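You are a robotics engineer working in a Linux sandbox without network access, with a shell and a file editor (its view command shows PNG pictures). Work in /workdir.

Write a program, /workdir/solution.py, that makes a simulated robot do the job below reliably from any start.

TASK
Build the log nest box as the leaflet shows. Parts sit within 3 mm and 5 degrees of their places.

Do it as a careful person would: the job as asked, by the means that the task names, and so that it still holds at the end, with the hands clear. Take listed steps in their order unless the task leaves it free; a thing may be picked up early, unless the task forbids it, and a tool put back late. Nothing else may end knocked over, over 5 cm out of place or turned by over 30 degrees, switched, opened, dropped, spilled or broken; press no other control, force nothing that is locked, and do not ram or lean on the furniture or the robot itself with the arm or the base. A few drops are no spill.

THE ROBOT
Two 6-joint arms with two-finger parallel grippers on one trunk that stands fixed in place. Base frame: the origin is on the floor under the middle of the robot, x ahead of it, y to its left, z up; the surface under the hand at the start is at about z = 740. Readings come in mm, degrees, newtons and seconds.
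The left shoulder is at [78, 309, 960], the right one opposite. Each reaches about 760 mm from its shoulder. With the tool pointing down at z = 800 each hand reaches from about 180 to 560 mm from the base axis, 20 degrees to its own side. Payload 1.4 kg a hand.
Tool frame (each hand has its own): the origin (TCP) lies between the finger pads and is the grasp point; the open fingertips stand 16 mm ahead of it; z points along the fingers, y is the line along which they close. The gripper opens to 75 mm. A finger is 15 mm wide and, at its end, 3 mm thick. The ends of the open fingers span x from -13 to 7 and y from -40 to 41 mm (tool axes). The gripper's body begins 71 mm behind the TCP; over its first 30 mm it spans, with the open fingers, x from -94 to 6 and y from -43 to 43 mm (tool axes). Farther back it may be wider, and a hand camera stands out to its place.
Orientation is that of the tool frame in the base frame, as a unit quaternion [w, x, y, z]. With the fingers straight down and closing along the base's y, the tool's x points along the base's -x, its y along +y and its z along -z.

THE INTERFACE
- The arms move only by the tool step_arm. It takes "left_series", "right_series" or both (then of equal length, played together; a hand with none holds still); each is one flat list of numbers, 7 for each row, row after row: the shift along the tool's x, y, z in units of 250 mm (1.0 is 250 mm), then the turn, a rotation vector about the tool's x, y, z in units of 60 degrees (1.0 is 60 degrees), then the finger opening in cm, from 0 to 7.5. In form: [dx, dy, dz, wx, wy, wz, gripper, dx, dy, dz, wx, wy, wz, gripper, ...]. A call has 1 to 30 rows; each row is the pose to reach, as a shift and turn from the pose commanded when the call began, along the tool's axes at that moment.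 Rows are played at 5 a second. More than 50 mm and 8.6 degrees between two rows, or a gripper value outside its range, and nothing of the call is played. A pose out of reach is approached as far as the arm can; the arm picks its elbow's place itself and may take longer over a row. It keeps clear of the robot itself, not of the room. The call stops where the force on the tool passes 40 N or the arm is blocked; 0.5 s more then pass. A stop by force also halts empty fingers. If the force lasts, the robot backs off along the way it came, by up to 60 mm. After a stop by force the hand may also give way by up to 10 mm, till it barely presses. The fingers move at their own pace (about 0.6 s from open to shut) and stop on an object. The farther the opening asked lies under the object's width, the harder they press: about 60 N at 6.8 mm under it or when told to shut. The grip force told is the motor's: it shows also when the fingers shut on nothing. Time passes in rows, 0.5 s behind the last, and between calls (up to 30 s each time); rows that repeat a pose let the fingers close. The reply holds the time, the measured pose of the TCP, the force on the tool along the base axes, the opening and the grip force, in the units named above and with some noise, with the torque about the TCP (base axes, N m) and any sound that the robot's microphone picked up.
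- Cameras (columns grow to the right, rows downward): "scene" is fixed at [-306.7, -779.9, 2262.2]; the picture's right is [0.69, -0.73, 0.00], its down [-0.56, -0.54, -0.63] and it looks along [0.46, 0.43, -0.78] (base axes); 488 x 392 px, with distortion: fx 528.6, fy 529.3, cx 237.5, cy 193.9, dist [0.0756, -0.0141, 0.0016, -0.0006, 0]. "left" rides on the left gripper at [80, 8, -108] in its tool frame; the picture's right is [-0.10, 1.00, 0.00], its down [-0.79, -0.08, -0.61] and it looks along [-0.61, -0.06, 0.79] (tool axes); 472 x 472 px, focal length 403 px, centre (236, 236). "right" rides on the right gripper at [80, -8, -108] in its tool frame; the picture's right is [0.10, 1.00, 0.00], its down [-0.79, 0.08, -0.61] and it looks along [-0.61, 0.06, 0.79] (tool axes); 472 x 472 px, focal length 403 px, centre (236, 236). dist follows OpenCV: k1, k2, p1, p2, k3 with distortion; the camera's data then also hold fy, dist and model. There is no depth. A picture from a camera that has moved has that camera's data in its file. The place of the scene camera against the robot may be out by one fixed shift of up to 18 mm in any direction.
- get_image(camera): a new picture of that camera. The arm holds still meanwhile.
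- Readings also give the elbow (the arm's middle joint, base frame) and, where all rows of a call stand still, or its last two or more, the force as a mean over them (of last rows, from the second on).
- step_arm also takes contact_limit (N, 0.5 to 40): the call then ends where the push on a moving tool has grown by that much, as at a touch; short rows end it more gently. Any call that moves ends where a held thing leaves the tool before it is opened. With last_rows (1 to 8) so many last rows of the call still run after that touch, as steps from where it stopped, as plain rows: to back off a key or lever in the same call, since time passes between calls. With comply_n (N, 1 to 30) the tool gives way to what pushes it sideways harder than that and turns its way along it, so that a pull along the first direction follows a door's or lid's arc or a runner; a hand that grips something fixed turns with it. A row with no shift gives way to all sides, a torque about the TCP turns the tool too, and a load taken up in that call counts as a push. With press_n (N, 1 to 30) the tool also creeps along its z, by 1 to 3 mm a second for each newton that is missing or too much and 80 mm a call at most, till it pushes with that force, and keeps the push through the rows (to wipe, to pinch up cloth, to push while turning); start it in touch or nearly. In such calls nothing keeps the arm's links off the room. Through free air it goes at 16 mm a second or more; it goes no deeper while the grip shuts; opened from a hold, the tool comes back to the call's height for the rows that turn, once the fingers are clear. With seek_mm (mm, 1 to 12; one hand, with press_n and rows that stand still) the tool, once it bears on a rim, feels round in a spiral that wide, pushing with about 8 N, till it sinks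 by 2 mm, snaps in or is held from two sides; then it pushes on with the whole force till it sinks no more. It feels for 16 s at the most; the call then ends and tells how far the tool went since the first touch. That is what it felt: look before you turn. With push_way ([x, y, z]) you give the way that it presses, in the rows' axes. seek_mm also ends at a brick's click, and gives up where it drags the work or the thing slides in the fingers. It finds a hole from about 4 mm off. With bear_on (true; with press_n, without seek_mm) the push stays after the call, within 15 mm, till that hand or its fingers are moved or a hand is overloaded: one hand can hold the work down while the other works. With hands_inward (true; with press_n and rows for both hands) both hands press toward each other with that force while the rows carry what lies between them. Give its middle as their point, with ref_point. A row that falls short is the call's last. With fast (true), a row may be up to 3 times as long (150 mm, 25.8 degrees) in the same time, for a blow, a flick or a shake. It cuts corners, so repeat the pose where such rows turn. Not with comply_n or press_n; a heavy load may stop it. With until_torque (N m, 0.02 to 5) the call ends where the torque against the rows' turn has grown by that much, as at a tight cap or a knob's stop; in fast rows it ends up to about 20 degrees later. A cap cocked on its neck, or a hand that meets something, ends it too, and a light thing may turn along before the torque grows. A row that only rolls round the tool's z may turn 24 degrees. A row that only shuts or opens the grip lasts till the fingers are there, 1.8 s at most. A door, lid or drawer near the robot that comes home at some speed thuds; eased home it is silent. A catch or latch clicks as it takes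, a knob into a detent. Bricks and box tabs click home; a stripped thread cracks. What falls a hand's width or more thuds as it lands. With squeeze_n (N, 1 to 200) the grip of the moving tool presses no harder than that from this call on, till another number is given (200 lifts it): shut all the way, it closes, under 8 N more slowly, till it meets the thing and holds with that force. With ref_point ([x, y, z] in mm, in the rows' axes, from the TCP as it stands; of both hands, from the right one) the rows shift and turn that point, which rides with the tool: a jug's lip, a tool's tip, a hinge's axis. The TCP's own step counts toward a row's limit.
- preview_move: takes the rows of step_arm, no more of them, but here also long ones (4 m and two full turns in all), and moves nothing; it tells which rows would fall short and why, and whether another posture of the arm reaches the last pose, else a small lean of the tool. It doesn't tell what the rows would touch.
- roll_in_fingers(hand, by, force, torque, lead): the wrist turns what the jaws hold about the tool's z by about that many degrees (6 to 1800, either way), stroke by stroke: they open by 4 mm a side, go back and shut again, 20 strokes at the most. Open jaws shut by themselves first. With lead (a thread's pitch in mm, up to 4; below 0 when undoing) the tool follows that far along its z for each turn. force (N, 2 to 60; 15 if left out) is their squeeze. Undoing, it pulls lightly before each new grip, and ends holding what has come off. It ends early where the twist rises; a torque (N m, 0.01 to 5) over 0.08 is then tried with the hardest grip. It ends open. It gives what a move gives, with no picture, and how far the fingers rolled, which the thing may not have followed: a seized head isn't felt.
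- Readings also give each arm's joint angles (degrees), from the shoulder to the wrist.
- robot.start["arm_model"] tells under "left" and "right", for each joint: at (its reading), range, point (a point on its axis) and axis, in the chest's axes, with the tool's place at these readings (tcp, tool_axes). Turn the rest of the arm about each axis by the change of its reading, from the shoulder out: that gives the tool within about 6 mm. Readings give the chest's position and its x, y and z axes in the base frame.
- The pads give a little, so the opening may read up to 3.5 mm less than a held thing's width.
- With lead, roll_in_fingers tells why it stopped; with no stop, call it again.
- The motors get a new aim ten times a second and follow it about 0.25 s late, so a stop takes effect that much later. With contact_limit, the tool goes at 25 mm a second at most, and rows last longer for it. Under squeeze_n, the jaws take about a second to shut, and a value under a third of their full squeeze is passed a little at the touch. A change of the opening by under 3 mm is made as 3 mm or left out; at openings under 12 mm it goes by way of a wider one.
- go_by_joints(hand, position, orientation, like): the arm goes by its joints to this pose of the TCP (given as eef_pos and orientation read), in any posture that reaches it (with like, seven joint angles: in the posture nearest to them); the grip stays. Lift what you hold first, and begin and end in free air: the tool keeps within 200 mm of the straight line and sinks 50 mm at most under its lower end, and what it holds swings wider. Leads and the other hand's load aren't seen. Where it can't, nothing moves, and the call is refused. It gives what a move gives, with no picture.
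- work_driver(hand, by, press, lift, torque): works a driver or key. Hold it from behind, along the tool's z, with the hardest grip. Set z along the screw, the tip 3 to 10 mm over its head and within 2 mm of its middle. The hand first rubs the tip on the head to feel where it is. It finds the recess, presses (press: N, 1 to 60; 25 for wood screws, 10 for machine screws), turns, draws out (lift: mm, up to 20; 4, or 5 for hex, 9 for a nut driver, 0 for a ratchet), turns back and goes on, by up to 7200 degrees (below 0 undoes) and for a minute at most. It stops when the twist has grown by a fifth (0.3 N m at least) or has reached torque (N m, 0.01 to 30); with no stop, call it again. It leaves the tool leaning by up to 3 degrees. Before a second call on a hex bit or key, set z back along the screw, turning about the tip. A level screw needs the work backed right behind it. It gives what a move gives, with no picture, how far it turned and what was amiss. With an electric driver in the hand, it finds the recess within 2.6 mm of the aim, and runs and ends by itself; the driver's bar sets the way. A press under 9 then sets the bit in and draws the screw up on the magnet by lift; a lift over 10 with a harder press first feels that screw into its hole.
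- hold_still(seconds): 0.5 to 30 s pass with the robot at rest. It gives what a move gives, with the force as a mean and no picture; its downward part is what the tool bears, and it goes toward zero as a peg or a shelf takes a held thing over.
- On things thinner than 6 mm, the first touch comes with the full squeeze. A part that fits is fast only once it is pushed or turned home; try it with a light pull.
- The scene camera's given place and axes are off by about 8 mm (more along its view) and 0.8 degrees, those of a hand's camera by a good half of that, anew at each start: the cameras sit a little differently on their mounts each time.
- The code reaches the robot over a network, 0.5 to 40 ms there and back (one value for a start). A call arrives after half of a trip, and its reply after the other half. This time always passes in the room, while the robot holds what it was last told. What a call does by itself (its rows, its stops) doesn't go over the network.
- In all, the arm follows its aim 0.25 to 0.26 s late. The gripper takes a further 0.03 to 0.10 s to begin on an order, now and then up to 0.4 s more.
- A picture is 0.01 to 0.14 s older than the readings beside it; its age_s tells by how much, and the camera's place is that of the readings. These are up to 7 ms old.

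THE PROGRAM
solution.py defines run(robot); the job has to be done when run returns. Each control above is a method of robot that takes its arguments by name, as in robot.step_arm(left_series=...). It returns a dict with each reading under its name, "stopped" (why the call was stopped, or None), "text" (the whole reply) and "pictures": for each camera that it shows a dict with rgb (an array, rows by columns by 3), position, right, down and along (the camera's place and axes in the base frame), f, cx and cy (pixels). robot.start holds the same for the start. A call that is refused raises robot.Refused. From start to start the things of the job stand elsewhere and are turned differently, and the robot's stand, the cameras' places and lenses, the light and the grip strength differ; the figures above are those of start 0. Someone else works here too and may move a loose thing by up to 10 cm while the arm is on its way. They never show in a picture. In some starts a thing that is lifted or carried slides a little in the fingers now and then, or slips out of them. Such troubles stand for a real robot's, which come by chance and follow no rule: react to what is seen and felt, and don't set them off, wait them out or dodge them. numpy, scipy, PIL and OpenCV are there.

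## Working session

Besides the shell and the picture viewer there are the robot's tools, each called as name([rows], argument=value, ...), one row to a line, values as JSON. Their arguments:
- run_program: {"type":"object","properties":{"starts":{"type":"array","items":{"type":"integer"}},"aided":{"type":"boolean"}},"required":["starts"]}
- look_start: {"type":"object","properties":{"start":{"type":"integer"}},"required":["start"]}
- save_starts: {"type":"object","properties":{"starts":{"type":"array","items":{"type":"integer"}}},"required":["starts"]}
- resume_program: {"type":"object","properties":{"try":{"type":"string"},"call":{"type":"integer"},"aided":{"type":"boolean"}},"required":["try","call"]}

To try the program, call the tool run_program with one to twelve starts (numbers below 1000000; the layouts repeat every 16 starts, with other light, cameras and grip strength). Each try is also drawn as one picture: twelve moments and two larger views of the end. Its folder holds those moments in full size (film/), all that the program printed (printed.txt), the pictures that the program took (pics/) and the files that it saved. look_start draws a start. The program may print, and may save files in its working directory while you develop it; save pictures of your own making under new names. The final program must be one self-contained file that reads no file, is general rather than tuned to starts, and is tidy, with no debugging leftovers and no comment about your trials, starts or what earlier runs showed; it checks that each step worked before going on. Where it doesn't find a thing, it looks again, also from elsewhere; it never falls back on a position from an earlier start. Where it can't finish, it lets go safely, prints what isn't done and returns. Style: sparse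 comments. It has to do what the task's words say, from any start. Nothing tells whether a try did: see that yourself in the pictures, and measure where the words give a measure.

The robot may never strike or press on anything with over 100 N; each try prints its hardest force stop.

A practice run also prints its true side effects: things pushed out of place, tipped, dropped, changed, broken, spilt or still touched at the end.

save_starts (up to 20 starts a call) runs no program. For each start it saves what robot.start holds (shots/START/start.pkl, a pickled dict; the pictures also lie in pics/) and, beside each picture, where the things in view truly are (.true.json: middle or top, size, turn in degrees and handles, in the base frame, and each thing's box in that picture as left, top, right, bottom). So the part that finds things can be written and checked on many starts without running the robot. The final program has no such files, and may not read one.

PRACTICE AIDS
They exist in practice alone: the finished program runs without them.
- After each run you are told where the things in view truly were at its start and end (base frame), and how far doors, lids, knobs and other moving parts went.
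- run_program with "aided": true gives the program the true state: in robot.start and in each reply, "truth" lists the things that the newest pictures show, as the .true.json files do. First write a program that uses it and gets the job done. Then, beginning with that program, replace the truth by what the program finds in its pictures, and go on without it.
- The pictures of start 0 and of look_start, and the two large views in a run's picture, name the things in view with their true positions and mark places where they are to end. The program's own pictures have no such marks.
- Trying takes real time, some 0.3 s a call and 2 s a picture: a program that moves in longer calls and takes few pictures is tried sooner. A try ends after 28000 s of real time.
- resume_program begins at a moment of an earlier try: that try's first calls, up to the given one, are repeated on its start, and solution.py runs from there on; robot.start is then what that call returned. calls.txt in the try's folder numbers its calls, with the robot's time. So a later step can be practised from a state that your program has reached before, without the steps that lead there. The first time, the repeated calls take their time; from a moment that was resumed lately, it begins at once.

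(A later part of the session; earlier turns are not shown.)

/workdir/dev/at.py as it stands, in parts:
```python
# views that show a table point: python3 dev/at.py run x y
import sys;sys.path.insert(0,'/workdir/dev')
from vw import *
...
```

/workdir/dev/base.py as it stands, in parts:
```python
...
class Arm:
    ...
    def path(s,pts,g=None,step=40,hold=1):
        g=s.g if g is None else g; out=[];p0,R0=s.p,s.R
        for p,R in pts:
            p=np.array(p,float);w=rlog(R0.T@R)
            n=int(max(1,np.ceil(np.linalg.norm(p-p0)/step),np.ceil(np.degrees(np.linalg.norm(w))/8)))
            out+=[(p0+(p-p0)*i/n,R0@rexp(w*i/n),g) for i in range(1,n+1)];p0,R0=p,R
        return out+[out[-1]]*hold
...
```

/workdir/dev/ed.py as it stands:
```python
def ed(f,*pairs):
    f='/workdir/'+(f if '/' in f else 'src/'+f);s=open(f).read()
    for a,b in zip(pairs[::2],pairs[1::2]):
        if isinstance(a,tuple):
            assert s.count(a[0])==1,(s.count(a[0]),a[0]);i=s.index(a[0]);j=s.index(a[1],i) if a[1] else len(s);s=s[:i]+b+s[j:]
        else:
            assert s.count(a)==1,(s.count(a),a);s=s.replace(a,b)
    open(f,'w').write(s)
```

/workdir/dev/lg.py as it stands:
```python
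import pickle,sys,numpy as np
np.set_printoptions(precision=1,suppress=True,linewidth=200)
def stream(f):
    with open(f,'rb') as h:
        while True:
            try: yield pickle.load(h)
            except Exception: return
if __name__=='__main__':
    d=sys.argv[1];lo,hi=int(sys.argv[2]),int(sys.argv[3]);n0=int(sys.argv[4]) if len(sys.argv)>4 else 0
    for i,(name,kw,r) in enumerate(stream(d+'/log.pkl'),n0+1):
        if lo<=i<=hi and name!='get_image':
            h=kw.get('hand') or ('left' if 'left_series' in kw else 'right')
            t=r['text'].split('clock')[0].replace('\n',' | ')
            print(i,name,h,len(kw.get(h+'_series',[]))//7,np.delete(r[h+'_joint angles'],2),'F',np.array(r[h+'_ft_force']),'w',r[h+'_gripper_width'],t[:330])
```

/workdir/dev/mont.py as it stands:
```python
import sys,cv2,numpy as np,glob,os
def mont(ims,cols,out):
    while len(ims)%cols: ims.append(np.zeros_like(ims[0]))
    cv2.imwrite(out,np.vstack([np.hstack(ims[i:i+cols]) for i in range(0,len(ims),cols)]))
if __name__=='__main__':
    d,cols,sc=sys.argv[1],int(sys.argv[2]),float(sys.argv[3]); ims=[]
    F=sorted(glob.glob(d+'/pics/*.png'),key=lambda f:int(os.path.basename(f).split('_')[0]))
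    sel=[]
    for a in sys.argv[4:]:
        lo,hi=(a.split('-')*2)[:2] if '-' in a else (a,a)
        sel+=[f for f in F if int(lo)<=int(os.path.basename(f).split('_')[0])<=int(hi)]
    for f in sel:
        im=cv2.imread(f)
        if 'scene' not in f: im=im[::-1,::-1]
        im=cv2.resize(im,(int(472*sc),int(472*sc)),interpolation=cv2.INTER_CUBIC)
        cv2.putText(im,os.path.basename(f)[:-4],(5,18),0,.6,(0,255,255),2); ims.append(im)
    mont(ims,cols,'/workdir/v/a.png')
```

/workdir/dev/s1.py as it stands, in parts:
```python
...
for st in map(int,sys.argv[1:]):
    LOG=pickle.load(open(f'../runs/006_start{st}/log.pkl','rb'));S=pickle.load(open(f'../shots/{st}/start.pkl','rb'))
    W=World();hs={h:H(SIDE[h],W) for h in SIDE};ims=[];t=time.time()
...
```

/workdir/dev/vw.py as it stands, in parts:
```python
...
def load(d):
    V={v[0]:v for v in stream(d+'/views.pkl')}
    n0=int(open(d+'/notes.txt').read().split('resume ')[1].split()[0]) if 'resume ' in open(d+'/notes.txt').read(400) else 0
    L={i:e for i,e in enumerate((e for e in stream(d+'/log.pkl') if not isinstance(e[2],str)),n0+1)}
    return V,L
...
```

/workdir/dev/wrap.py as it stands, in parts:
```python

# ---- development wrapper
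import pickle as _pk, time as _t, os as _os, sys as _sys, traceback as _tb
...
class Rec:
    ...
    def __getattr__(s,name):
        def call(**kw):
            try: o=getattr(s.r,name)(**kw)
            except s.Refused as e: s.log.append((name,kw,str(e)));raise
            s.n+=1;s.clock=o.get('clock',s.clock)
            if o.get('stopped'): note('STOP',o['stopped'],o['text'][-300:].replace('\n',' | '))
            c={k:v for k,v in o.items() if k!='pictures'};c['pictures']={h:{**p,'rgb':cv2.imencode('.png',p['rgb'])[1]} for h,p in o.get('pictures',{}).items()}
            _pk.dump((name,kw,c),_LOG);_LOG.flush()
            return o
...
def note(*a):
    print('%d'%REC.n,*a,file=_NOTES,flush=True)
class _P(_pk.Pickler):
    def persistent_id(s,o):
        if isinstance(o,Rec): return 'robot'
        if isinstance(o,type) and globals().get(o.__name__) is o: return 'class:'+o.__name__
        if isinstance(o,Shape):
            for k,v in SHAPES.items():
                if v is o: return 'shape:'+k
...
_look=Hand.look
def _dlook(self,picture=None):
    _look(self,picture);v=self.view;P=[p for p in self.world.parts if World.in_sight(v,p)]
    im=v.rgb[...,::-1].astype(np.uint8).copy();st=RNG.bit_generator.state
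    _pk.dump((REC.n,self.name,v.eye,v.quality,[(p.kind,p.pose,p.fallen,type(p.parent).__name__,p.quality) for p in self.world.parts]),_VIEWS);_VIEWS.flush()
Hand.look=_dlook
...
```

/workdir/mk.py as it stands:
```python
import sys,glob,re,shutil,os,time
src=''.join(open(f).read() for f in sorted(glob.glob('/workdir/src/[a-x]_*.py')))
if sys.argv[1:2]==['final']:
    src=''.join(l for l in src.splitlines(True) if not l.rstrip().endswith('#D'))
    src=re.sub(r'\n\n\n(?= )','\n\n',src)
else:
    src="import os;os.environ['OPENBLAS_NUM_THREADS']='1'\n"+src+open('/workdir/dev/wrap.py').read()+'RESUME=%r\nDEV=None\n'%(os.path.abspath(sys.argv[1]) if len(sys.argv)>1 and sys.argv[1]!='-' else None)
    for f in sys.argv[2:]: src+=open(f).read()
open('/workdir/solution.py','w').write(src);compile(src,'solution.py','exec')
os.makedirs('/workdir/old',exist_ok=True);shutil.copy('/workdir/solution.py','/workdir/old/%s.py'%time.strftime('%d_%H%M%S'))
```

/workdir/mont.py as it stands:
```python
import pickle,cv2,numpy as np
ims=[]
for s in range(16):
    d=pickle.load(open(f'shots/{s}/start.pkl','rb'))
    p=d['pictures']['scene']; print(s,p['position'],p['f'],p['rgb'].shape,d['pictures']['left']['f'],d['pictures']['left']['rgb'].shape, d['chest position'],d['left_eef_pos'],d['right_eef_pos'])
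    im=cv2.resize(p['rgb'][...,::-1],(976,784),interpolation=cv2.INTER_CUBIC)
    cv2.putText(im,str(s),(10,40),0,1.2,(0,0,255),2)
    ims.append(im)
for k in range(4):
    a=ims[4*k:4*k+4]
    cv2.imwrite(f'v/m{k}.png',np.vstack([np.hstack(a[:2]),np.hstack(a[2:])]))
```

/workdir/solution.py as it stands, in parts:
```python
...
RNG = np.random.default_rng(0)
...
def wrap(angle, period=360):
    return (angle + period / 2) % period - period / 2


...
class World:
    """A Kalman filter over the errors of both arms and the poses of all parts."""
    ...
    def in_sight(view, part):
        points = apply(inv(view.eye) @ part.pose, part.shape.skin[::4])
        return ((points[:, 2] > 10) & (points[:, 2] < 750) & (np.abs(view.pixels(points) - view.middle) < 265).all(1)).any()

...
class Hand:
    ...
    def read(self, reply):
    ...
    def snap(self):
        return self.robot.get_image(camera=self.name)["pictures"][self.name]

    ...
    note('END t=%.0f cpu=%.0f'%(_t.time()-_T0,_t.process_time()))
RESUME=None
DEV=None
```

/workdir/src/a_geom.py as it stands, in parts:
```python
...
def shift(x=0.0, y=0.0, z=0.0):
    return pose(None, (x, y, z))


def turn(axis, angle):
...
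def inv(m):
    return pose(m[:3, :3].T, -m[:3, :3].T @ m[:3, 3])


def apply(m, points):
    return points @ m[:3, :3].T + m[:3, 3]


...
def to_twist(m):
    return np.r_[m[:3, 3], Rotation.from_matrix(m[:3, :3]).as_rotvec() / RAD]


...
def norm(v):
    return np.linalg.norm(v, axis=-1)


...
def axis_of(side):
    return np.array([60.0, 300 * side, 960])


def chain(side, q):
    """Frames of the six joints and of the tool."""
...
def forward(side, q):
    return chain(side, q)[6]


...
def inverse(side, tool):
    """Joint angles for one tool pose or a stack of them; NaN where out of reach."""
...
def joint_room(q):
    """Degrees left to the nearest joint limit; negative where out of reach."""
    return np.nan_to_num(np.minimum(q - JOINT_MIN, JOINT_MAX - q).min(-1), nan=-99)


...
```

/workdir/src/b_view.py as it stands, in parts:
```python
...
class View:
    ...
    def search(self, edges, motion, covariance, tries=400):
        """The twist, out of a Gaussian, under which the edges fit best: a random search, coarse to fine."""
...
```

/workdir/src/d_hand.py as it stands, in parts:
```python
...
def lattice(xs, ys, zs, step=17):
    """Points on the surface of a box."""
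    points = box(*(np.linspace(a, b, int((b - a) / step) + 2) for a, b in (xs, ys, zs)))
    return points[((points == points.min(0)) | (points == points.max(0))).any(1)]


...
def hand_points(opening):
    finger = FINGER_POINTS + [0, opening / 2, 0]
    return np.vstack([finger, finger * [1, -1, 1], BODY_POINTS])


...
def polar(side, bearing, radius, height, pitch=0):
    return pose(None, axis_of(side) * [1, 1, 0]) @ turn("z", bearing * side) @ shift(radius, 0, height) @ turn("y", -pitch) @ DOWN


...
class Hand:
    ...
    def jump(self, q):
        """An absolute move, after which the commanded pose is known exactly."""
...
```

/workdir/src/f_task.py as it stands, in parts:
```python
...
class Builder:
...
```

```bash
cd /workdir && python3 - <<'E'
import sys;sys.path.insert(0,'dev')
from ed import ed
ed('dev/wrap.py',"""def _dlook(self,picture=None):
    _look(self,picture);v=self.view;P=[p for p in self.world.parts if World.in_sight(v,p)]
    im=v.rgb[...,::-1].astype(np.uint8).copy();st=RNG.bit_generator.state
""","""def _predump(self,picture):
    import io,zlib,gc
    hs=[o for o in gc.get_objects() if type(o) is Hand];vs=[h.view for h in hs]
    for h in hs: h.view=None
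    f=io.BytesIO();_P(f).dump((self,{**picture,'rgb':cv2.imencode('.png',picture['rgb'])[1]}))
    for h,v in zip(hs,vs): h.view=v
    _os.makedirs('pre',exist_ok=True);open('pre/%04d.z'%REC.n,'wb').write(zlib.compress(f.getvalue(),1))
def _dlook(self,picture=None,*a,**k):
    picture=picture or self.snap();_predump(self,picture)
    _look(self,picture,*a,**k);v=self.view
""")
E
cat > dev/replay.py <<'E'
# replay an old run's own solution.py against its log to write pre/ dumps
import sys,os,pickle,re;sys.path.insert(0,'/workdir/dev')
from lg import stream
import cv2
d=os.path.abspath(sys.argv[1]);src=open(d+'/solution.py').read();w=open('/workdir/dev/wrap.py').read()
src=src[:src.index('# ---- development wrapper')]+w+'RESUME=None\nDEV=None\n'
class Fake:
    class Refused(Exception): pass
    def __init__(s): s.start=pickle.load(open(d+'/start.pkl','rb'));s.it=stream(d+'/log.pkl')
    def __getattr__(s,name):
        def call(**kw):
            n,k,o=next(s.it);assert n==name,(n,name)
            if isinstance(o,str): raise s.Refused(o)
            for p in o['pictures'].values(): p['rgb']=cv2.imdecode(p['rgb'],1)
            return o
        return call
os.makedirs('/tmp/rp'+d[-2:],exist_ok=True);os.chdir('/tmp/rp'+d[-2:]);g={'__name__':'x'};exec(compile(src,'s','exec'),g);g['run'](Fake())
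os.system('rm -rf %s/pre; mv pre %s/; tail -1 notes.txt; rm -f *.pkl'%(d,d))
E
ls -d runs/010* | xargs -P2 -n1 python3 dev/replay.py; du -sh runs/010*/pre
```

```text
37 END t=21 cpu=21
AssertionError: ('get_image', 'go_by_joints')
83 END t=36 cpu=35
AssertionError: ('get_image', 'go_by_joints')
27 END t=15 cpu=17
AssertionError: ('get_image', 'go_by_joints')
38 END t=15 cpu=16
AssertionError: ('get_image', 'go_by_joints')
74 END t=26 cpu=26
AssertionError: ('get_image', 'go_by_joints')
29 END t=13 cpu=15
AssertionError: ('get_image', 'go_by_joints')
8.2M	runs/010_start0/pre
20M	runs/010_start1/pre
5.7M	runs/010_start3/pre
9.1M	runs/010_start4/pre
17M	runs/010_start6/pre
5.9M	runs/010_start7/pre
```

```bash
cd /workdir && export OPENBLAS_NUM_THREADS=1; python3 dev/replay.py runs/010_start3; diff <(head -40 /tmp/rpt3/notes.txt) <(head -40 runs/010_start3/notes.txt) | head; cmp /tmp/rpt3/moves.txt runs/010_start3/moves.txt
```

```text
140 END t=19 cpu=20
AssertionError: ('step_arm', 'go_by_joints')
1c1
< 19 checkpoint t=5 cpu=5 clock=21
---
> 19 checkpoint t=61 cpu=6 clock=21
11c11
< 36 checkpoint t=9 cpu=9 clock=48
---
> 36 checkpoint t=131 cpu=10 clock=48
22c22
< 52 checkpoint t=10 cpu=11 clock=77cmp: EOF on ‘/tmp/rpt3/moves.txt’ after byte 12157, line 87
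```

```bash
cd /workdir && export OPENBLAS_NUM_THREADS=1; python3 - <<'E'
import sys;sys.path.insert(0,'dev')
from ed import ed
ed('dev/replay.py',"n,k,o=next(s.it);assert n==name,(n,name)","""n,k,o=s.L[s.i]
            if n!=name and name=='go_by_joints': raise s.Refused('x')
            s.i+=1;assert n==name,(n,name)""","s.it=stream(d+'/log.pkl')","s.L=list(stream(d+'/log.pkl'));s.i=0")
ed('dev/wrap.py',"s.log.append((name,kw,str(e)));raise","note('REFUSED',name,str(e)[:200]);raise")
E
ls -d runs/010* | xargs -P2 -n1 python3 dev/replay.py; du -sh runs/010*/pre
```

```text
342 END t=37 cpu=37
x.GiveUp: the plain gable could not be seated
377 END t=70 cpu=70
x.GiveUp: no part was found for the short log 6
376 END t=49 cpu=49
x.GiveUp: the ridge log could not be seated
486 END t=59 cpu=59
x.GiveUp: no part was found for the long log 8
540 END t=62 cpu=62
x.GiveUp: the short log 5 could not be seated
496 END t=48 cpu=49
x.GiveUp: the plain gable could not be seated
87M	runs/010_start0/pre
103M	runs/010_start1/pre
103M	runs/010_start3/pre
129M	runs/010_start4/pre
120M	runs/010_start6/pre
119M	runs/010_start7/pre
```

```bash
cd /workdir && cat > dev/p1.py <<'E'
def _run(robot):
    b=Builder(robot);h=b.hands[0];out=[]
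    for x in b.hands: x.jump(x.home)
    back=inv(forward(1,h.aim))
    for z in (752,810):
      for bearing in (-70,-50,-25,0,35):
        for pitch in (0,17,35):
          for yaw in (-85,-45,0,45,85):
            if z>800 and (pitch==0 or abs(yaw)==45): continue
            T=[polar(1,bearing,r,z)@turn('z',yaw)@turn('y',pitch) for r in range(440,130,-12)]
            T=[t for t in T if joint_room(inverse(1,t))>0 and t[0,3]>170]
            if not T: continue
            rows=[[*to_twist(back@t)/np.repeat([250,60],3),3.6] for t in T]
            try: r=robot.preview_move(left_series=np.ravel(rows).tolist())
            except robot.Refused as e: note('ref',e);continue
            out.append((z,bearing,pitch,yaw,T,r['text']));_pk.dump(out,open('probe.pkl','wb'))
E
python3 mk.py - dev/p1.py; python3 - <<'E'
import sys;sys.path.insert(0,'/workdir/dev')
from lib import *
print(polar(1,0,300,752,17)[:3,2],(polar(1,0,300,752)@turn('y',17))[:3,2])
E
```

```text
[ 0.29  0.   -0.96] [-0.29  0.   -0.96]
```

```bash
cd /workdir && sed -i "s/turn('y',pitch)/turn('y',-pitch)/" dev/p1.py && python3 mk.py - dev/p1.py
```

```text
(no output)
```

run_program(starts=[6], aided=true)

```text
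start 6: the program ran to its end; ended at 3 s after 107 calls; force stops 0; side effects: none; picture: runs/011_start6/film.png
truly, at the start (base frame, mm): nest box floor middle [471.0, -122.0, 755.0], turned -79.0 degrees; long log middle [218.0, 166.0, 754.0], turned -92.0 degrees; long log middle [266.0, 173.0, 754.0], turned -96.0 degrees; short log middle [292.0, -254.0, 754.0], turned 4.0 degrees; short log middle [341.0, -343.0, 754.0], turned -19.0 degrees; long log middle [321.0, 118.0, 754.0], turned -86.0 degrees; long log middle [370.0, 172.0, 754.0], turned -95.0 degrees; short log middle [279.0, -640.0, 754.0], turned 31.0 degrees; short log middle [312.0, -408.0, 754.0], turned -1.0 degrees; long log middle [451.0, 91.0, 754.0], turned -100.0 degrees; long log middle [522.0, 189.0, 754.0], turned -101.0 degrees; short log middle [259.0, -460.0, 754.0], turned -174.0 degrees; short log middle [269.0, -511.0, 754.0], turned -6.0 degrees; long log middle [584.0, 126.0, 754.0], turned -88.0 degrees; long log middle [230.0, -116.0, 754.0], turned -78.0 degrees; holed gable middle [269.0, 358.0, 772.0], turned -28.0 degrees
truly, at the end (base frame, mm): nest box floor middle [471.0, -122.0, 755.0], turned -79.0 degrees; long log middle [218.0, 166.0, 754.0], turned -92.0 degrees; long log middle [266.0, 173.0, 754.0], turned -96.0 degrees; short log middle [292.0, -254.0, 754.0], turned 4.0 degrees; short log middle [341.0, -343.0, 754.0], turned -19.0 degrees; long log middle [321.0, 118.0, 754.0], turned -86.0 degrees; long log middle [370.0, 172.0, 754.0], turned -95.0 degrees; short log middle [279.0, -640.0, 754.0], turned 31.0 degrees; short log middle [312.0, -408.0, 754.0], turned -1.0 degrees; long log middle [451.0, 91.0, 754.0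], turned -100.0 degrees; short log middle [259.0, -460.0, 754.0], turned -174.0 degrees; short log middle [269.0, -511.0, 754.0], turned -6.0 degrees; long log middle [584.0, 126.0, 754.0], turned -88.0 degrees; long log middle [230.0, -116.0, 754.0], turned -78.0 degrees; holed gable middle [269.0, 358.0, 772.0], turned -28.0 degrees; plain gable middle [490.0, 351.0, 772.0], turned 44.0 degrees
```

```bash
cd /workdir && python3 - <<'E'
import sys;sys.path.insert(0,'/workdir/dev')
from lib import *
import re
O=pickle.load(open('runs/011_start6/probe.pkl','rb'))
print(O[3][-1][:700])
for z,b,p,y,T,t in O:
    m=re.findall(r'rows? (\d+)',t)
    if 'body' in t or m:
        i=int(m[0])-1;T1=T[min(i,len(T)-1)];q=inverse(1,T1)
        print(z,b,p,y,'n',len(T),'first',i,T1[:3,3].round(),q.round(),'|',re.findall(r'\((.*?)\)',t)[0][:70] if '(' in t else t[:100])
    else: 
        q=inverse(1,T[-1])
        if q[2]>146: print(z,b,p,y,'ok to',T[-1][:3,3].round(),q.round())
E
```

```text
left hand would fall short: row 1, 2, 3, 4, 5, 6, 7, 8, 9, 10 (row 1: the arm would meet the robot's body; short by 137.0 mm and 34.0 degrees; no clear posture reaches the last pose from here)
752 -70 0 -85 n 10 first 0 [ 210. -113.  752.] [64. 52. 82. 46. 90. 79.] | row 1: the arm would meet the robot's body; short by 6.0 mm and 0.0 de
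752 -70 0 -45 n 10 first 0 [ 210. -113.  752.] [66. 58. 71. 51. 90. 41.] | row 1: the arm would meet the robot's body; short by 6.0 mm and 0.0 de
752 -70 0 0 n 10 first 0 [ 210. -113.  752.] [70. 61. 65. 54. 90.  0.] | row 1: the arm would meet the robot's body; short by 94.0 mm and 16.0 
752 -70 0 45 n 10 first 0 [ 210. -113.  752.] [ 74.  58.  71.  51.  90. -41.] | row 1: the arm would meet the robot's body; short by 137.0 mm and 34.0
752 -70 0 85 n 10 first 0 [ 210. -113.  752.] [ 76.  52.  82.  46.  90. -79.] | row 1: the arm would meet the robot's body; short by 170.0 mm and 55.0
752 -70 17 -85 n 10 first 0 [ 210. -113.  752.] [ 71.  50.  85.  44. 107.  86.] | row 1: the arm would meet the robot's body; short by 66.0 mm and 3.0 d
752 -70 17 -45 n 10 first 0 [ 210. -113.  752.] [ 71.  47.  92.  29. 102.  44.] | row 1: the arm would meet the robot's body; short by 66.0 mm and 6.0 d
752 -70 17 0 n 10 first 0 [ 210. -113.  752.] [70. 46. 95. 23. 90. -0.] | row 1: the arm would meet the robot's body; short by 124.0 mm and 21.0
752 -70 17 45 n 10 first 0 [ 210. -113.  752.] [ 69.  47.  92.  29.  78. -44.] | row 1: the arm would meet the robot's body; short by 128.0 mm and 32.0
752 -70 17 85 n 10 first 0 [ 210. -113.  752.] [ 69.  50.  85.  44.  73. -86.] | row 1: the arm would meet the robot's body; short by 135.0 mm and 43.0
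752 -70 35 -85 n 10 first 0 [ 210. -113.  752.] [ 78.  52.  84.  46. 125.  93.] | row 1: the arm would meet the robot's body; short by 124.0 mm and 8.0 
752 -70 35 -45 n 10 first 0 [ 210. -113.  752.] [ 76.  41. 108.   7. 116.  45.] | row 1: the arm would meet the robot's body; short by 125.0 mm and 13.0
752 -70 35 0 n 10 first 0 [ 210. -113.  752.] [ 70.  37. 118. -10.  90.   0.] | row 1: the arm would meet the robot's body; short by 143.0 mm and 25.0
752 -70 35 45 n 10 first 0 [ 210. -113.  752.] [ 64.  41. 108.   7.  64. -45.] | row 1: the arm would meet the robot's body; short by 121.0 mm and 31.0
752 -70 35 85 n 10 first 0 [ 210. -113.  752.] [ 62.  52.  84.  46.  55. -93.] | row 1: the arm would meet the robot's body; short by 78.0 mm and 25.0 
752 -50 0 -85 n 23 first 14 [235.  92. 752.] [ 41.  26. 133.  21.  90.  76.] | row 15: the arm would meet the robot's body; short by 8.0 mm and 0.0 d
752 -50 0 -45 n 23 first 13 [243.  82. 752.] [ 44.  31. 123.  26.  90.  39.] | row 14: the arm would meet the robot's body; short by 14.0 mm and 0.0 
752 -50 0 0 n 23 first 17 [212. 119. 752.] [ 50.  26. 133.  22.  90.   0.] | row 18: the arm would meet the robot's body; short by 11.0 mm and 0.0 
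752 -50 0 45 n 23 first 15 [227. 101. 752.] [ 56.  27. 130.  23.  90. -39.] | row 16: the arm would meet the robot's body; short by 11.0 mm and 0.0 
752 -50 0 85 n 23 first 10 [266.  55. 752.] [ 58.  32. 120.  27.  90. -77.] | row 11: the arm would meet the robot's body; short by 11.0 mm and 0.0 
752 -50 17 -85 n 23 first 8 [281.  36. 752.] [ 51.  34. 116.  29. 107.  86.] | row 9: the arm would meet the robot's body; short by 4.0 mm and 0.0 de
752 -50 17 -45 n 22 first 7 [289.  27. 752.] [ 51.  33. 118.  17. 102.  44.] | row 8: the arm would meet the robot's body; short by 14.0 mm and 0.0 d
752 -50 17 0 n 21 first 13 [243.  82. 752.] [ 50.  22. 139.   3.  90.  -0.] | row 14: the arm would meet the robot's body; short by 11.0 mm and 0.0 
752 -50 17 45 n 22 first 15 [227. 101. 752.] [ 49.  19. 143.   6.  78. -45.] | row 16: the arm would meet the robot's body; short by 9.0 mm and 0.0 d
752 -50 17 85 n 23 first 12 [250.  73. 752.] [ 49.  27. 129.  23.  73. -86.] | row 13: the arm would meet the robot's body; short by 13.0 mm and 0.0 
752 -50 35 -85 n 23 first 6 [297.  18. 752.] [ 59.  40. 108.  35. 125.  95.] | row 7: the arm would meet the robot's body; short by 8.0 mm and 0.0 de
752 -50 35 -45 n 18 first 4 [312.  -0. 752.] [ 57.  34. 122.   1. 117.  46.] | row 5: the arm would meet the robot's body; short by 10.0 mm and 0.0 d
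752 -50 35 0 n 15 first 11 [258.  64. 752.] [ 50.  20. 151. -27.  90.   0.] | row 12: the arm would meet the robot's body; short by 8.0 mm and 0.0 d
752 -50 35 45 n 18 first 15 [227. 101. 752.] [ 39.  16. 154. -12.  62. -50.] | row 16: the arm would meet the robot's body; short by 4.0 mm and 0.0 d
752 -50 35 85 n 23 first 14 [235.  92. 752.] [ 38.  27. 133.  26.  55. -99.] | row 15: the arm would meet the robot's body; short by 8.0 mm and 0.0 d
752 -25 0 -85 n 24 first 23 [209. 231. 752.] [ 10.  10. 158.  12.  90.  70.] | row 24: the arm would meet the robot's body; short by 12.0 mm and 0.0 
752 -25 0 -45 n 26 first 20 [241. 215. 752.] [ 17.  19. 144.  17.  90.  37.] | row 21: the arm would meet the robot's body; short by 7.0 mm and 0.0 d
752 -25 0 0 n 26 first 21 [230. 221. 752.] [ 25.  19. 145.  17.  90.  -0.] | row 22: the arm would meet the robot's body; short by 16.0 mm and 0.0 
752 -25 0 45 n 26 first 22 [220. 226. 752.] [ 34.  15. 150.  14.  90. -36.] | row 23: the arm would meet the robot's body; short by 6.0 mm and 0.0 d
752 -25 0 85 n 24 first 20 [241. 215. 752.] [ 37.  15. 150.  14.  90. -73.] | row 21: the arm would meet the robot's body; short by 13.0 mm and 0.0 
752 -25 17 -85 n 23 first 20 [241. 215. 752.] [ 27.  12. 152.  14. 107.  87.] | row 21: the arm would meet the robot's body; short by 6.0 mm and 0.0 d
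752 -25 17 -45 n 22 first 16 [285. 195. 752.] [ 26.  17. 146.   5. 102.  45.] | row 17: the arm would meet the robot's body; short by 11.0 mm and 0.0 
752 -25 17 0 n 21 first 17 [274. 200. 752.] [ 25.  14. 150.  -2.  90.  -0.] | row 18: the arm would meet the robot's body; short by 12.0 mm and 0.0 
752 -25 17 45 ok to [230. 221. 752.] [ 24.   8. 159.   1.  78. -45.]
752 -25 17 85 n 23 first 20 [241. 215. 752.] [ 23.  12. 152.  14.  73. -87.] | row 21: the arm would meet the robot's body; short by 6.0 mm and 0.0 d
752 -25 35 -85 n 25 first 19 [252. 210. 752.] [ 41.  19. 147.  22. 124. 103.] | row 20: the arm would meet the robot's body; short by 8.0 mm and 0.0 d
752 -25 35 -45 n 18 first 14 [307. 185. 752.] [ 35.  18. 151. -11. 118.  50.] | row 15: the arm would meet the robot's body; short by 9.0 mm and 0.0 d
752 -25 35 0 ok to [307. 185. 752.] [ 25.  16. 160. -31.  90.   0.]
752 -25 35 45 ok to [274. 200. 752.] [ 13.  13. 159. -13.  61. -52.]
752 -25 35 85 n 25 first 21 [230. 221. 752.] [   7.   16.  152.   21.   56. -106.] | row 22: the arm would meet the robot's body; short by 7.0 mm and 0.0 d
752 0 0 -85 ok to [224. 300. 752.] [-15.  10. 158.  12.  90.  70.]
752 0 0 -45 n 26 first 23 [224. 300. 752.] [ -9.  14. 153.  13.  90.  36.] | row 24: the arm would meet the robot's body; short by 7.0 mm and 0.0 d
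752 0 0 0 n 26 first 21 [248. 300. 752.] [ -0.  19. 145.  17.  90.  -0.] | row 22: the arm would meet the robot's body; short by 4.0 mm and 0.0 d
752 0 0 45 n 26 first 24 [212. 300. 752.] [ 10.  12. 156.  13.  90. -35.] | row 25: the arm would meet the robot's body; short by 15.0 mm and 0.0 
752 0 0 85 ok to [224. 300. 752.] [ 15.  10. 158.  12.  90. -70.]
752 0 17 -85 ok to [236. 300. 752.] [  2.   8. 158.  13. 107.  87.]
752 0 17 -45 n 22 first 20 [260. 300. 752.] [  1.  10. 157.   2. 102.  45.] | row 21: the arm would meet the robot's body; short by 12.0 mm and 0.0 
752 0 17 0 n 21 first 17 [296. 300. 752.] [ -0.  14. 150.  -2.  90.  -0.] | row 18: the arm would meet the robot's body; short by 3.0 mm and 0.0 d
752 0 17 45 n 22 first 21 [248. 300. 752.] [ -1.   8. 159.   1.  78. -45.] | row 22: the arm would meet the robot's body; short by 11.0 mm and 0.0 
752 0 17 85 ok to [236. 300. 752.] [ -2.   8. 158.  13.  73. -87.]
752 0 35 -85 n 25 first 23 [224. 300. 752.] [ 20.  13. 157.  21. 124. 109.] | row 24: the arm would meet the robot's body; short by 6.0 mm and 0.0 d
752 0 35 -45 ok to [296. 300. 752.] [ 12.  13. 159. -13. 119.  52.]
752 0 35 0 ok to [332. 300. 752.] [ -0.  16. 160. -31.  90.  -0.]
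752 0 35 45 ok to [296. 300. 752.] [-12.  13. 159. -13.  61. -52.]
752 0 35 85 n 25 first 23 [224. 300. 752.] [ -20.   13.  157.   21.   56. -109.] | row 24: the arm would meet the robot's body; short by 6.0 mm and 0.0 d
752 35 0 -85 n 24 first 19 [234. 422. 752.] [-46.  17. 148.  15.  90.  74.] | row 20: the arm would meet the robot's body; short by 8.0 mm and 0.0 d
752 35 0 -45 n 26 first 20 [224. 415. 752.] [-43.  19. 144.  17.  90.  37.] | row 21: the arm would meet the robot's body; short by 3.0 mm and 0.0 d
752 35 0 0 n 26 first 20 [224. 415. 752.] [-35.  20. 142.  18.  90.   0.] | row 21: the arm would meet the robot's body; short by 13.0 mm and 0.0 
752 35 0 45 n 26 first 20 [224. 415. 752.] [-27.  19. 144.  17.  90. -37.] | row 21: the arm would meet the robot's body; short by 5.0 mm and 0.0 d
752 35 0 85 n 24 first 21 [214. 408. 752.] [-22.  13. 153.  13.  90. -72.] | row 22: the arm would meet the robot's body; short by 3.0 mm and 0.0 d
752 35 17 -85 n 23 first 19 [234. 422. 752.] [-33.  14. 150.  15. 107.  87.] | row 20: the arm would meet the robot's body; short by 8.0 mm and 0.0 d
752 35 17 -45 n 22 first 20 [224. 415. 752.] [-34.  10. 157.   2. 102.  45.] | row 21: the arm would meet the robot's body; short by 7.0 mm and 0.0 d
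752 35 17 0 n 21 first 15 [273. 449. 752.] [-35.  18. 145.   0.  90.   0.] | row 16: the arm would meet the robot's body; short by 13.0 mm and 0.0 
752 35 17 45 n 22 first 20 [224. 415. 752.] [-36.  10. 157.   2.  78. -45.] | row 21: the arm would meet the robot's body; short by 11.0 mm and 0.0 
752 35 17 85 n 23 first 21 [214. 408. 752.] [-37.  10. 155.  14.  73. -87.] | row 22: the arm would meet the robot's body; short by 16.0 mm and 0.0 
752 35 35 -85 n 25 first 19 [234. 422. 752.] [-19.  19. 147.  22. 124. 103.] | row 20: the arm would meet the robot's body; short by 8.0 mm and 0.0 d
752 35 35 -45 ok to [253. 435. 752.] [-23.  13. 159. -13. 119.  52.]
752 35 35 0 n 15 first 13 [293. 463. 752.] [-35.  17. 157. -29.  90.   0.] | row 14: the arm would meet the robot's body; short by 10.0 mm and 0.0 
752 35 35 45 ok to [253. 435. 752.] [-47.  13. 159. -13.  61. -52.]
752 35 35 85 n 25 first 19 [234. 422. 752.] [ -51.   19.  147.   22.   56. -103.] | row 20: the arm would meet the robot's body; short by 4.0 mm and 0.0 d
810 -70 17 -85 n 10 first 3 [198. -80. 810.] [ 71.  37.  94.  48. 107.  86.] | row 4: the arm would meet the robot's body; short by 5.0 mm and 0.0 de
810 -70 17 0 n 10 first 0 [ 210. -113.  810.] [70. 39. 91. 33. 90. -0.] | row 1: the arm would meet the robot's body; short by 57.0 mm and 10.0 
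810 -70 17 85 n 10 first 0 [ 210. -113.  810.] [ 69.  44.  81.  53.  73. -86.] | row 1: the arm would meet the robot's body; short by 48.0 mm and 16.0 
810 -70 35 -85 n 10 first 0 [ 210. -113.  810.] [ 78.  46.  81.  55. 125.  93.] | row 1: the arm would meet the robot's body; short by 30.0 mm and 2.0 d
810 -70 35 0 n 10 first 0 [ 210. -113.  810.] [ 70.  28. 115.   2.  90.   0.] | row 1: the arm would meet the robot's body; short by 68.0 mm and 12.0 
810 -70 35 85 n 10 first 2 [202. -91. 810.] [ 62.  41.  90.  52.  55. -94.] | row 3: the arm would meet the robot's body; short by 6.0 mm and 0.0 de
810 -50 17 -85 n 23 first 17 [212. 119. 810.] [ 52.   5. 140.  34. 107.  86.] | row 18: the arm would meet the robot's body; short by 4.0 mm and 0.0 d
810 -50 17 0 n 23 first 16 [219. 110. 810.] [ 50.   3. 143.  17.  90.   0.] | row 17: the arm would meet the robot's body; short by 6.0 mm and 0.0 d
810 -50 17 85 n 23 first 16 [219. 110. 810.] [ 48.   8. 137.  34.  73. -86.] | row 17: the arm would meet the robot's body; short by 16.0 mm and 0.0 
810 -50 35 -85 n 23 first 6 [297.  18. 810.] [ 59.  32. 105.  46. 125.  95.] | row 7: the arm would meet the robot's body; short by 8.0 mm and 0.0 de
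810 -50 35 0 n 16 first 11 [258.  64. 810.] [ 50.   5. 148.  -8.  90.   0.] | row 12: the arm would meet the robot's body; short by 8.0 mm and 0.0 d
810 -50 35 85 n 23 first 17 [212. 119. 810.] [  36.   10.  138.   39.   56. -101.] | row 18: the arm would meet the robot's body; short by 3.0 mm and 0.0 d
810 -25 17 -85 n 26 first 22 [220. 226. 810.] [ 27.  -8. 153.  34. 107.  87.] | row 23: the arm would meet the robot's body; short by 8.0 mm and 0.0 d
810 -25 17 0 ok to [220. 226. 810.] [ 25. -14. 158.  19.  90.  -0.]
810 -25 17 85 n 26 first 22 [220. 226. 810.] [ 23.  -8. 153.  34.  73. -87.] | row 23: the arm would meet the robot's body; short by 8.0 mm and 0.0 d
810 -25 35 -85 n 26 first 19 [252. 210. 810.] [ 41.   6. 143.  39. 124. 103.] | row 20: the arm would meet the robot's body; short by 6.0 mm and 0.0 d
810 -25 35 0 n 16 first 15 [296. 190. 810.] [ 25.  -6. 159.  -8.  90.   0.] | row 16: the arm would meet the robot's body; short by 9.0 mm and 0.0 d
810 -25 35 85 n 26 first 23 [209. 231. 810.] [   5.   -3.  152.   41.   56. -109.] | row 24: the arm would meet the robot's body; short by 11.0 mm and 0.0 
810 0 17 -85 n 26 first 23 [224. 300. 810.] [  2. -11. 155.  35. 107.  87.] | row 24: the arm would meet the robot's body; short by 3.0 mm and 0.0 d
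810 0 17 0 ok to [236. 300. 810.] [ -0. -14. 158.  19.  90.  -0.]
810 0 17 85 n 26 first 24 [212. 300. 810.] [ -2. -14. 157.  36.  73. -87.] | row 25: the arm would meet the robot's body; short by 13.0 mm and 0.0 
810 0 35 -85 n 26 first 23 [224. 300. 810.] [ 20.  -3. 152.  41. 124. 109.] | row 24: the arm would meet the robot's body; short by 6.0 mm and 0.0 d
810 0 35 0 ok to [320. 300. 810.] [ -0.  -6. 159.  -8.  90.  -0.]
810 0 35 85 n 26 first 23 [224. 300. 810.] [ -20.   -3.  152.   41.   56. -109.] | row 24: the arm would meet the robot's body; short by 6.0 mm and 0.0 d
810 35 17 -85 n 26 first 20 [224. 415. 810.] [-33.  -2. 148.  34. 107.  87.] | row 21: the arm would meet the robot's body; short by 7.0 mm and 0.0 d
810 35 17 0 n 23 first 22 [204. 401. 810.] [-35. -14. 158.  19.  90.   0.] | row 23: the arm would meet the robot's body; short by 6.0 mm and 0.0 d
810 35 17 85 n 26 first 21 [214. 408. 810.] [-37.  -5. 150.  34.  73. -87.] | row 22: the arm would meet the robot's body; short by 13.0 mm and 0.0 
810 35 35 -85 n 26 first 21 [214. 408. 810.] [-17.   1. 148.  40. 124. 106.] | row 22: the arm would meet the robot's body; short by 6.0 mm and 0.0 d
810 35 35 0 n 16 first 13 [293. 463. 810.] [-35.  -0. 154.  -8.  90.   0.] | row 14: the arm would meet the robot's body; short by 10.0 mm and 0.0 
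810 35 35 85 n 26 first 19 [234. 422. 810.] [ -51.    6.  143.   39.   56. -103.] | row 20: the arm would meet the robot's body; short by 4.0 mm and 0.0 d
```

```bash
cd /workdir && cat > dev/p2.py <<'E'
import sys;sys.path.insert(0,'/workdir/dev')
from lib import *
import re
O=pickle.load(open('runs/011_start6/probe.pkl','rb'));B=[]
for z,b,p,y,T,t in O:
    m=re.findall(r'rows? (\d+)',t)
    if m and int(m[0])>1:
        s=float(re.search(r'short by ([\d.]+)',t)[1]);T1=T[int(m[0])-1];d=T1[:2,3]-axis_of(1)[:2]
        B.append((z,b,p,y,shift(*d/norm(d)*s)@T1))
P=np.vstack([hand_points(36)])
import matplotlib;matplotlib.use('Agg');import matplotlib.pyplot as plt
f,a=plt.subplots(1,3,figsize=(19,7))
for z,b,p,y,T in B:
    c=apply(T,P);ch=chain(1,inverse(1,T));w=np.array([j[:3,3] for j in ch[3:5]])
    a[0].plot(c[:,0],c[:,2],'.',ms=1.5,c='b');a[0].plot(w[:,0],w[:,2],'r.')
    k=(c[:,2]>800)&(c[:,2]<900);a[1].plot(c[k,0],c[k,1],'.',ms=1.5,c='b')
    k=(c[:,2]>900);a[2].plot(c[k,0],c[k,1],'.',ms=1.5,c='b');a[2].plot(w[:,0],w[:,1],'r.')
for x in a: x.grid();x.set_aspect(1)
plt.tight_layout();plt.savefig('v/a.png',dpi=75)
E
python3 dev/p2.py
```

```text
Traceback (most recent call last):
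  File "/workdir/dev/p2.py", line 11, in <module>
    import matplotlib;matplotlib.use('Agg');import matplotlib.pyplot as plt
    ^^^^^^^^^^^^^^^^^
ModuleNotFoundError: No module named 'matplotlib'
```

View /workdir/v/a.png

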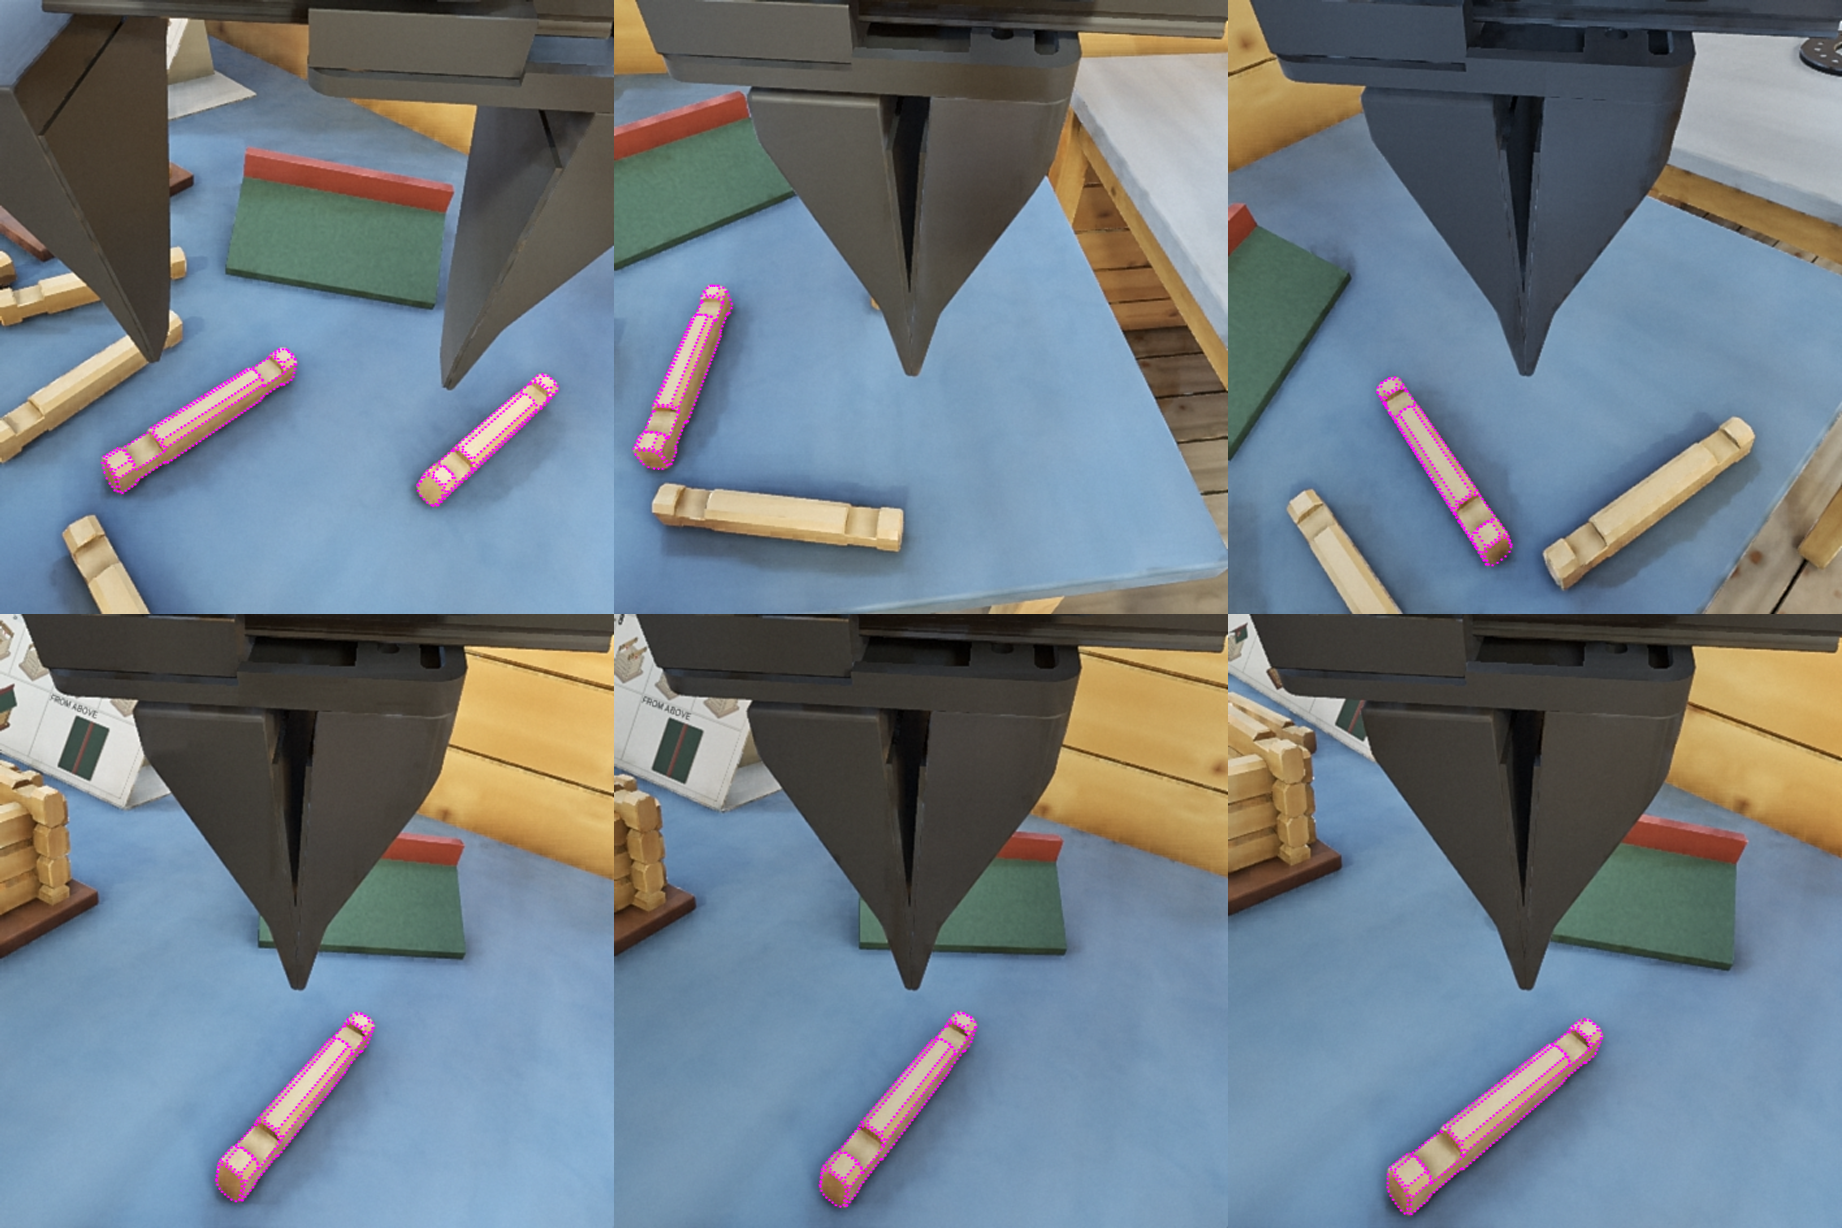

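```bash
cd /workdir && sed -i '/^import matplotlib/,$d' dev/p2.py && cat >> dev/p2.py <<'E'
from scipy.optimize import least_squares
C=[]
for z,b,p,y,T in B:
    ch=chain(1,inverse(1,T));C.append(np.vstack([apply(T,P),apply(ch[3],lattice((-35,35),(-35,35),(-100,35),35))]))
C=np.array(C)
def dist(p,c=C):
    X,zl,zh,R,Y=p
    d=np.stack([c[...,0]-X,zl-c[...,2],c[...,2]-zh,np.abs(c[...,1])-Y],-1);d1=norm(np.maximum(d,0))+np.minimum(d.max(-1),0)
    return d1.min(-1)
best=None
for zl in (760,800,830,860):
  for zh in (880,900,940):
    r=least_squares(dist,[180,zl,zh,90,500],loss='soft_l1',f_scale=3)
    if best is None or r.cost<best.cost: best=r
print(best.x,best.cost);d=dist(best.x);print(np.sort(d).round())
print([(B[i][:4],int(d[i])) for i in np.argsort(-d)[:12]])
E
python3 dev/p2.py
```

```text
[275.15 838.67 840.9   90.   469.13] 8.707223547382315
[-1. -1. -1. -1. -1. -1. -1. -1. -1. -1. -1. -1. -1. -1. -1. -1. -1. -1. -0. -0. -0. -0. -0. -0. -0. -0. -0. -0. -0. -0. -0. -0. -0. -0. -0. -0.  0.  0.  0.  0.  0.  0.  0.  0.  0.  0.  0.  0.  0.
  0.  0.  0.  0.  0.  0.  0.  0.  0.  0.  0.  0.  0.  0.  0.  0.  0.  0.  1.  1.  1.  1.]
[((752, -50, 35, -85), 1), ((752, -50, 35, -45), 1), ((752, -25, 35, -45), 1), ((752, 35, 35, 0), 1), ((752, -50, 0, 85), 0), ((752, -25, 0, -85), 0), ((752, -50, 0, 0), 0), ((752, -50, 0, -85), 0), ((752, -25, 0, 85), 0), ((752, 0, 0, -45), 0), ((752, 0, 0, 45), 0), ((752, 0, 0, 0), 0)]
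```

```bash
cd /workdir && sed -i '/^def dist/,$d' dev/p2.py && cat >> dev/p2.py <<'E'
A=C.reshape(-1,3)
for z in range(780,1040,20):
    k=(A[:,2]>=z)&(A[:,2]<z+20);print(z,[int(np.min(A[k&(np.abs(A[:,1]-y)<50),0],initial=999)) for y in range(-50,500,100)])
for lo,hi in((820,900),(840,900),(850,910),(860,920),(860,900),(870,930)):
    m=np.where((C[...,2]>lo)&(C[...,2]<hi),C[...,0],999).min(1);print(lo,hi,np.percentile(m,[0,10,25,50,75,90,100]).round())
E
python3 dev/p2.py
```

```text
780 [156, 157, 140, 183, 155, 144]
800 [150, 152, 136, 154, 147, 98]
820 [154, 156, 140, 147, 142, 91]
840 [150, 136, 129, 136, 131, 87]
860 [65, 91, 118, 136, 86, 117]
880 [58, 85, 113, 123, 80, 117]
900 [54, 82, 111, 121, 76, 120]
920 [150, 152, 157, 164, 166, 147]
940 [143, 167, 151, 167, 162, 140]
960 [137, 162, 146, 177, 157, 132]
980 [130, 156, 139, 174, 151, 135]
1000 [186, 189, 151, 170, 159, 146]
1020 [148, 181, 159, 175, 173, 158]
820 900 [ 59. 115. 136. 153. 176. 179. 181.]
840 900 [ 59. 115. 137. 153. 176. 180. 215.]
850 910 [ 55. 115. 136. 153. 177. 180. 202.]
860 920 [ 55. 123. 138. 161. 181. 185. 202.]
860 900 [ 59. 123. 140. 167. 181. 185. 215.]
870 930 [ 55. 127. 142. 167. 183. 202. 245.]
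```

```bash
cd /workdir && sed -i '/^A=C.reshape/,$d' dev/p2.py && cat >> dev/p2.py <<'E'
R=[]
for z,b,p,y,T in B:
    ch=chain(1,inverse(1,T));w=apply(T,np.array([[-44,0,-s] for s in (85,100,120,140,166)]+[[-80,0,-85],[90,0,-115]],float))
    R.append((z,b,p,y,w,ch[3][:3,3]))
for z,b,p,y,w,j4 in R[::3]: print(z,b,p,y,*['%d/%d'%(a[0],a[2]) for a in w[[1,4,5,6]]],'j4 %d/%d'%(j4[0],j4[2]),'y',int(w[4,1]))
E
python3 dev/p2.py
```

```text
752 -50 0 -85 276/852 276/918 305/837 166/867 j4 276/992 y 110
752 -50 0 45 230/852 230/918 227/837 242/867 j4 230/992 y 48
752 -50 17 -45 310/860 291/923 349/856 178/835 j4 281/996 y 17
752 -50 17 85 249/860 263/923 222/856 343/835 j4 262/997 y 67
752 -50 35 0 249/859 225/913 273/867 173/794 j4 197/974 y 103
752 -25 0 -85 241/852 241/918 259/837 174/867 j4 241/992 y 263
752 -25 0 45 239/852 239/918 252/837 194/867 j4 239/992 y 181
752 -25 17 -45 306/860 288/923 343/856 182/835 j4 274/996 y 188
752 -25 35 -85 248/859 229/913 267/867 189/794 j4 236/986 y 155
752 0 0 -45 262/852 262/918 287/837 167/867 j4 262/992 y 331
752 0 17 -45 281/860 267/923 308/856 187/835 j4 252/996 y 295
752 0 35 -85 228/859 224/913 231/867 217/794 j4 237/986 y 241
752 35 0 -45 233/852 233/918 240/837 210/867 j4 233/992 y 459
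752 35 0 85 244/852 244/918 267/837 158/867 j4 244/992 y 375
752 35 17 0 294/860 278/923 325/856 185/835 j4 260/994 y 452
752 35 35 -85 250/859 269/913 231/867 310/794 j4 278/986 y 374
810 -70 17 -85 212/918 193/981 249/914 84/893 j4 193/1055 y -86
810 -50 17 0 231/918 219/981 256/914 146/893 j4 205/1052 y 110
810 -50 35 0 249/917 225/971 273/925 173/852 j4 197/1032 y 103
810 -25 17 85 222/918 228/981 209/914 267/893 j4 227/1055 y 228
810 -25 35 85 225/917 238/971 212/925 266/852 j4 251/1044 y 281
810 0 35 -85 228/917 224/971 231/925 217/852 j4 237/1044 y 241
810 35 17 0 219/918 203/981 251/914 111/893 j4 186/1052 y 400
810 35 35 0 283/917 252/971 314/925 186/852 j4 217/1032 y 434
```

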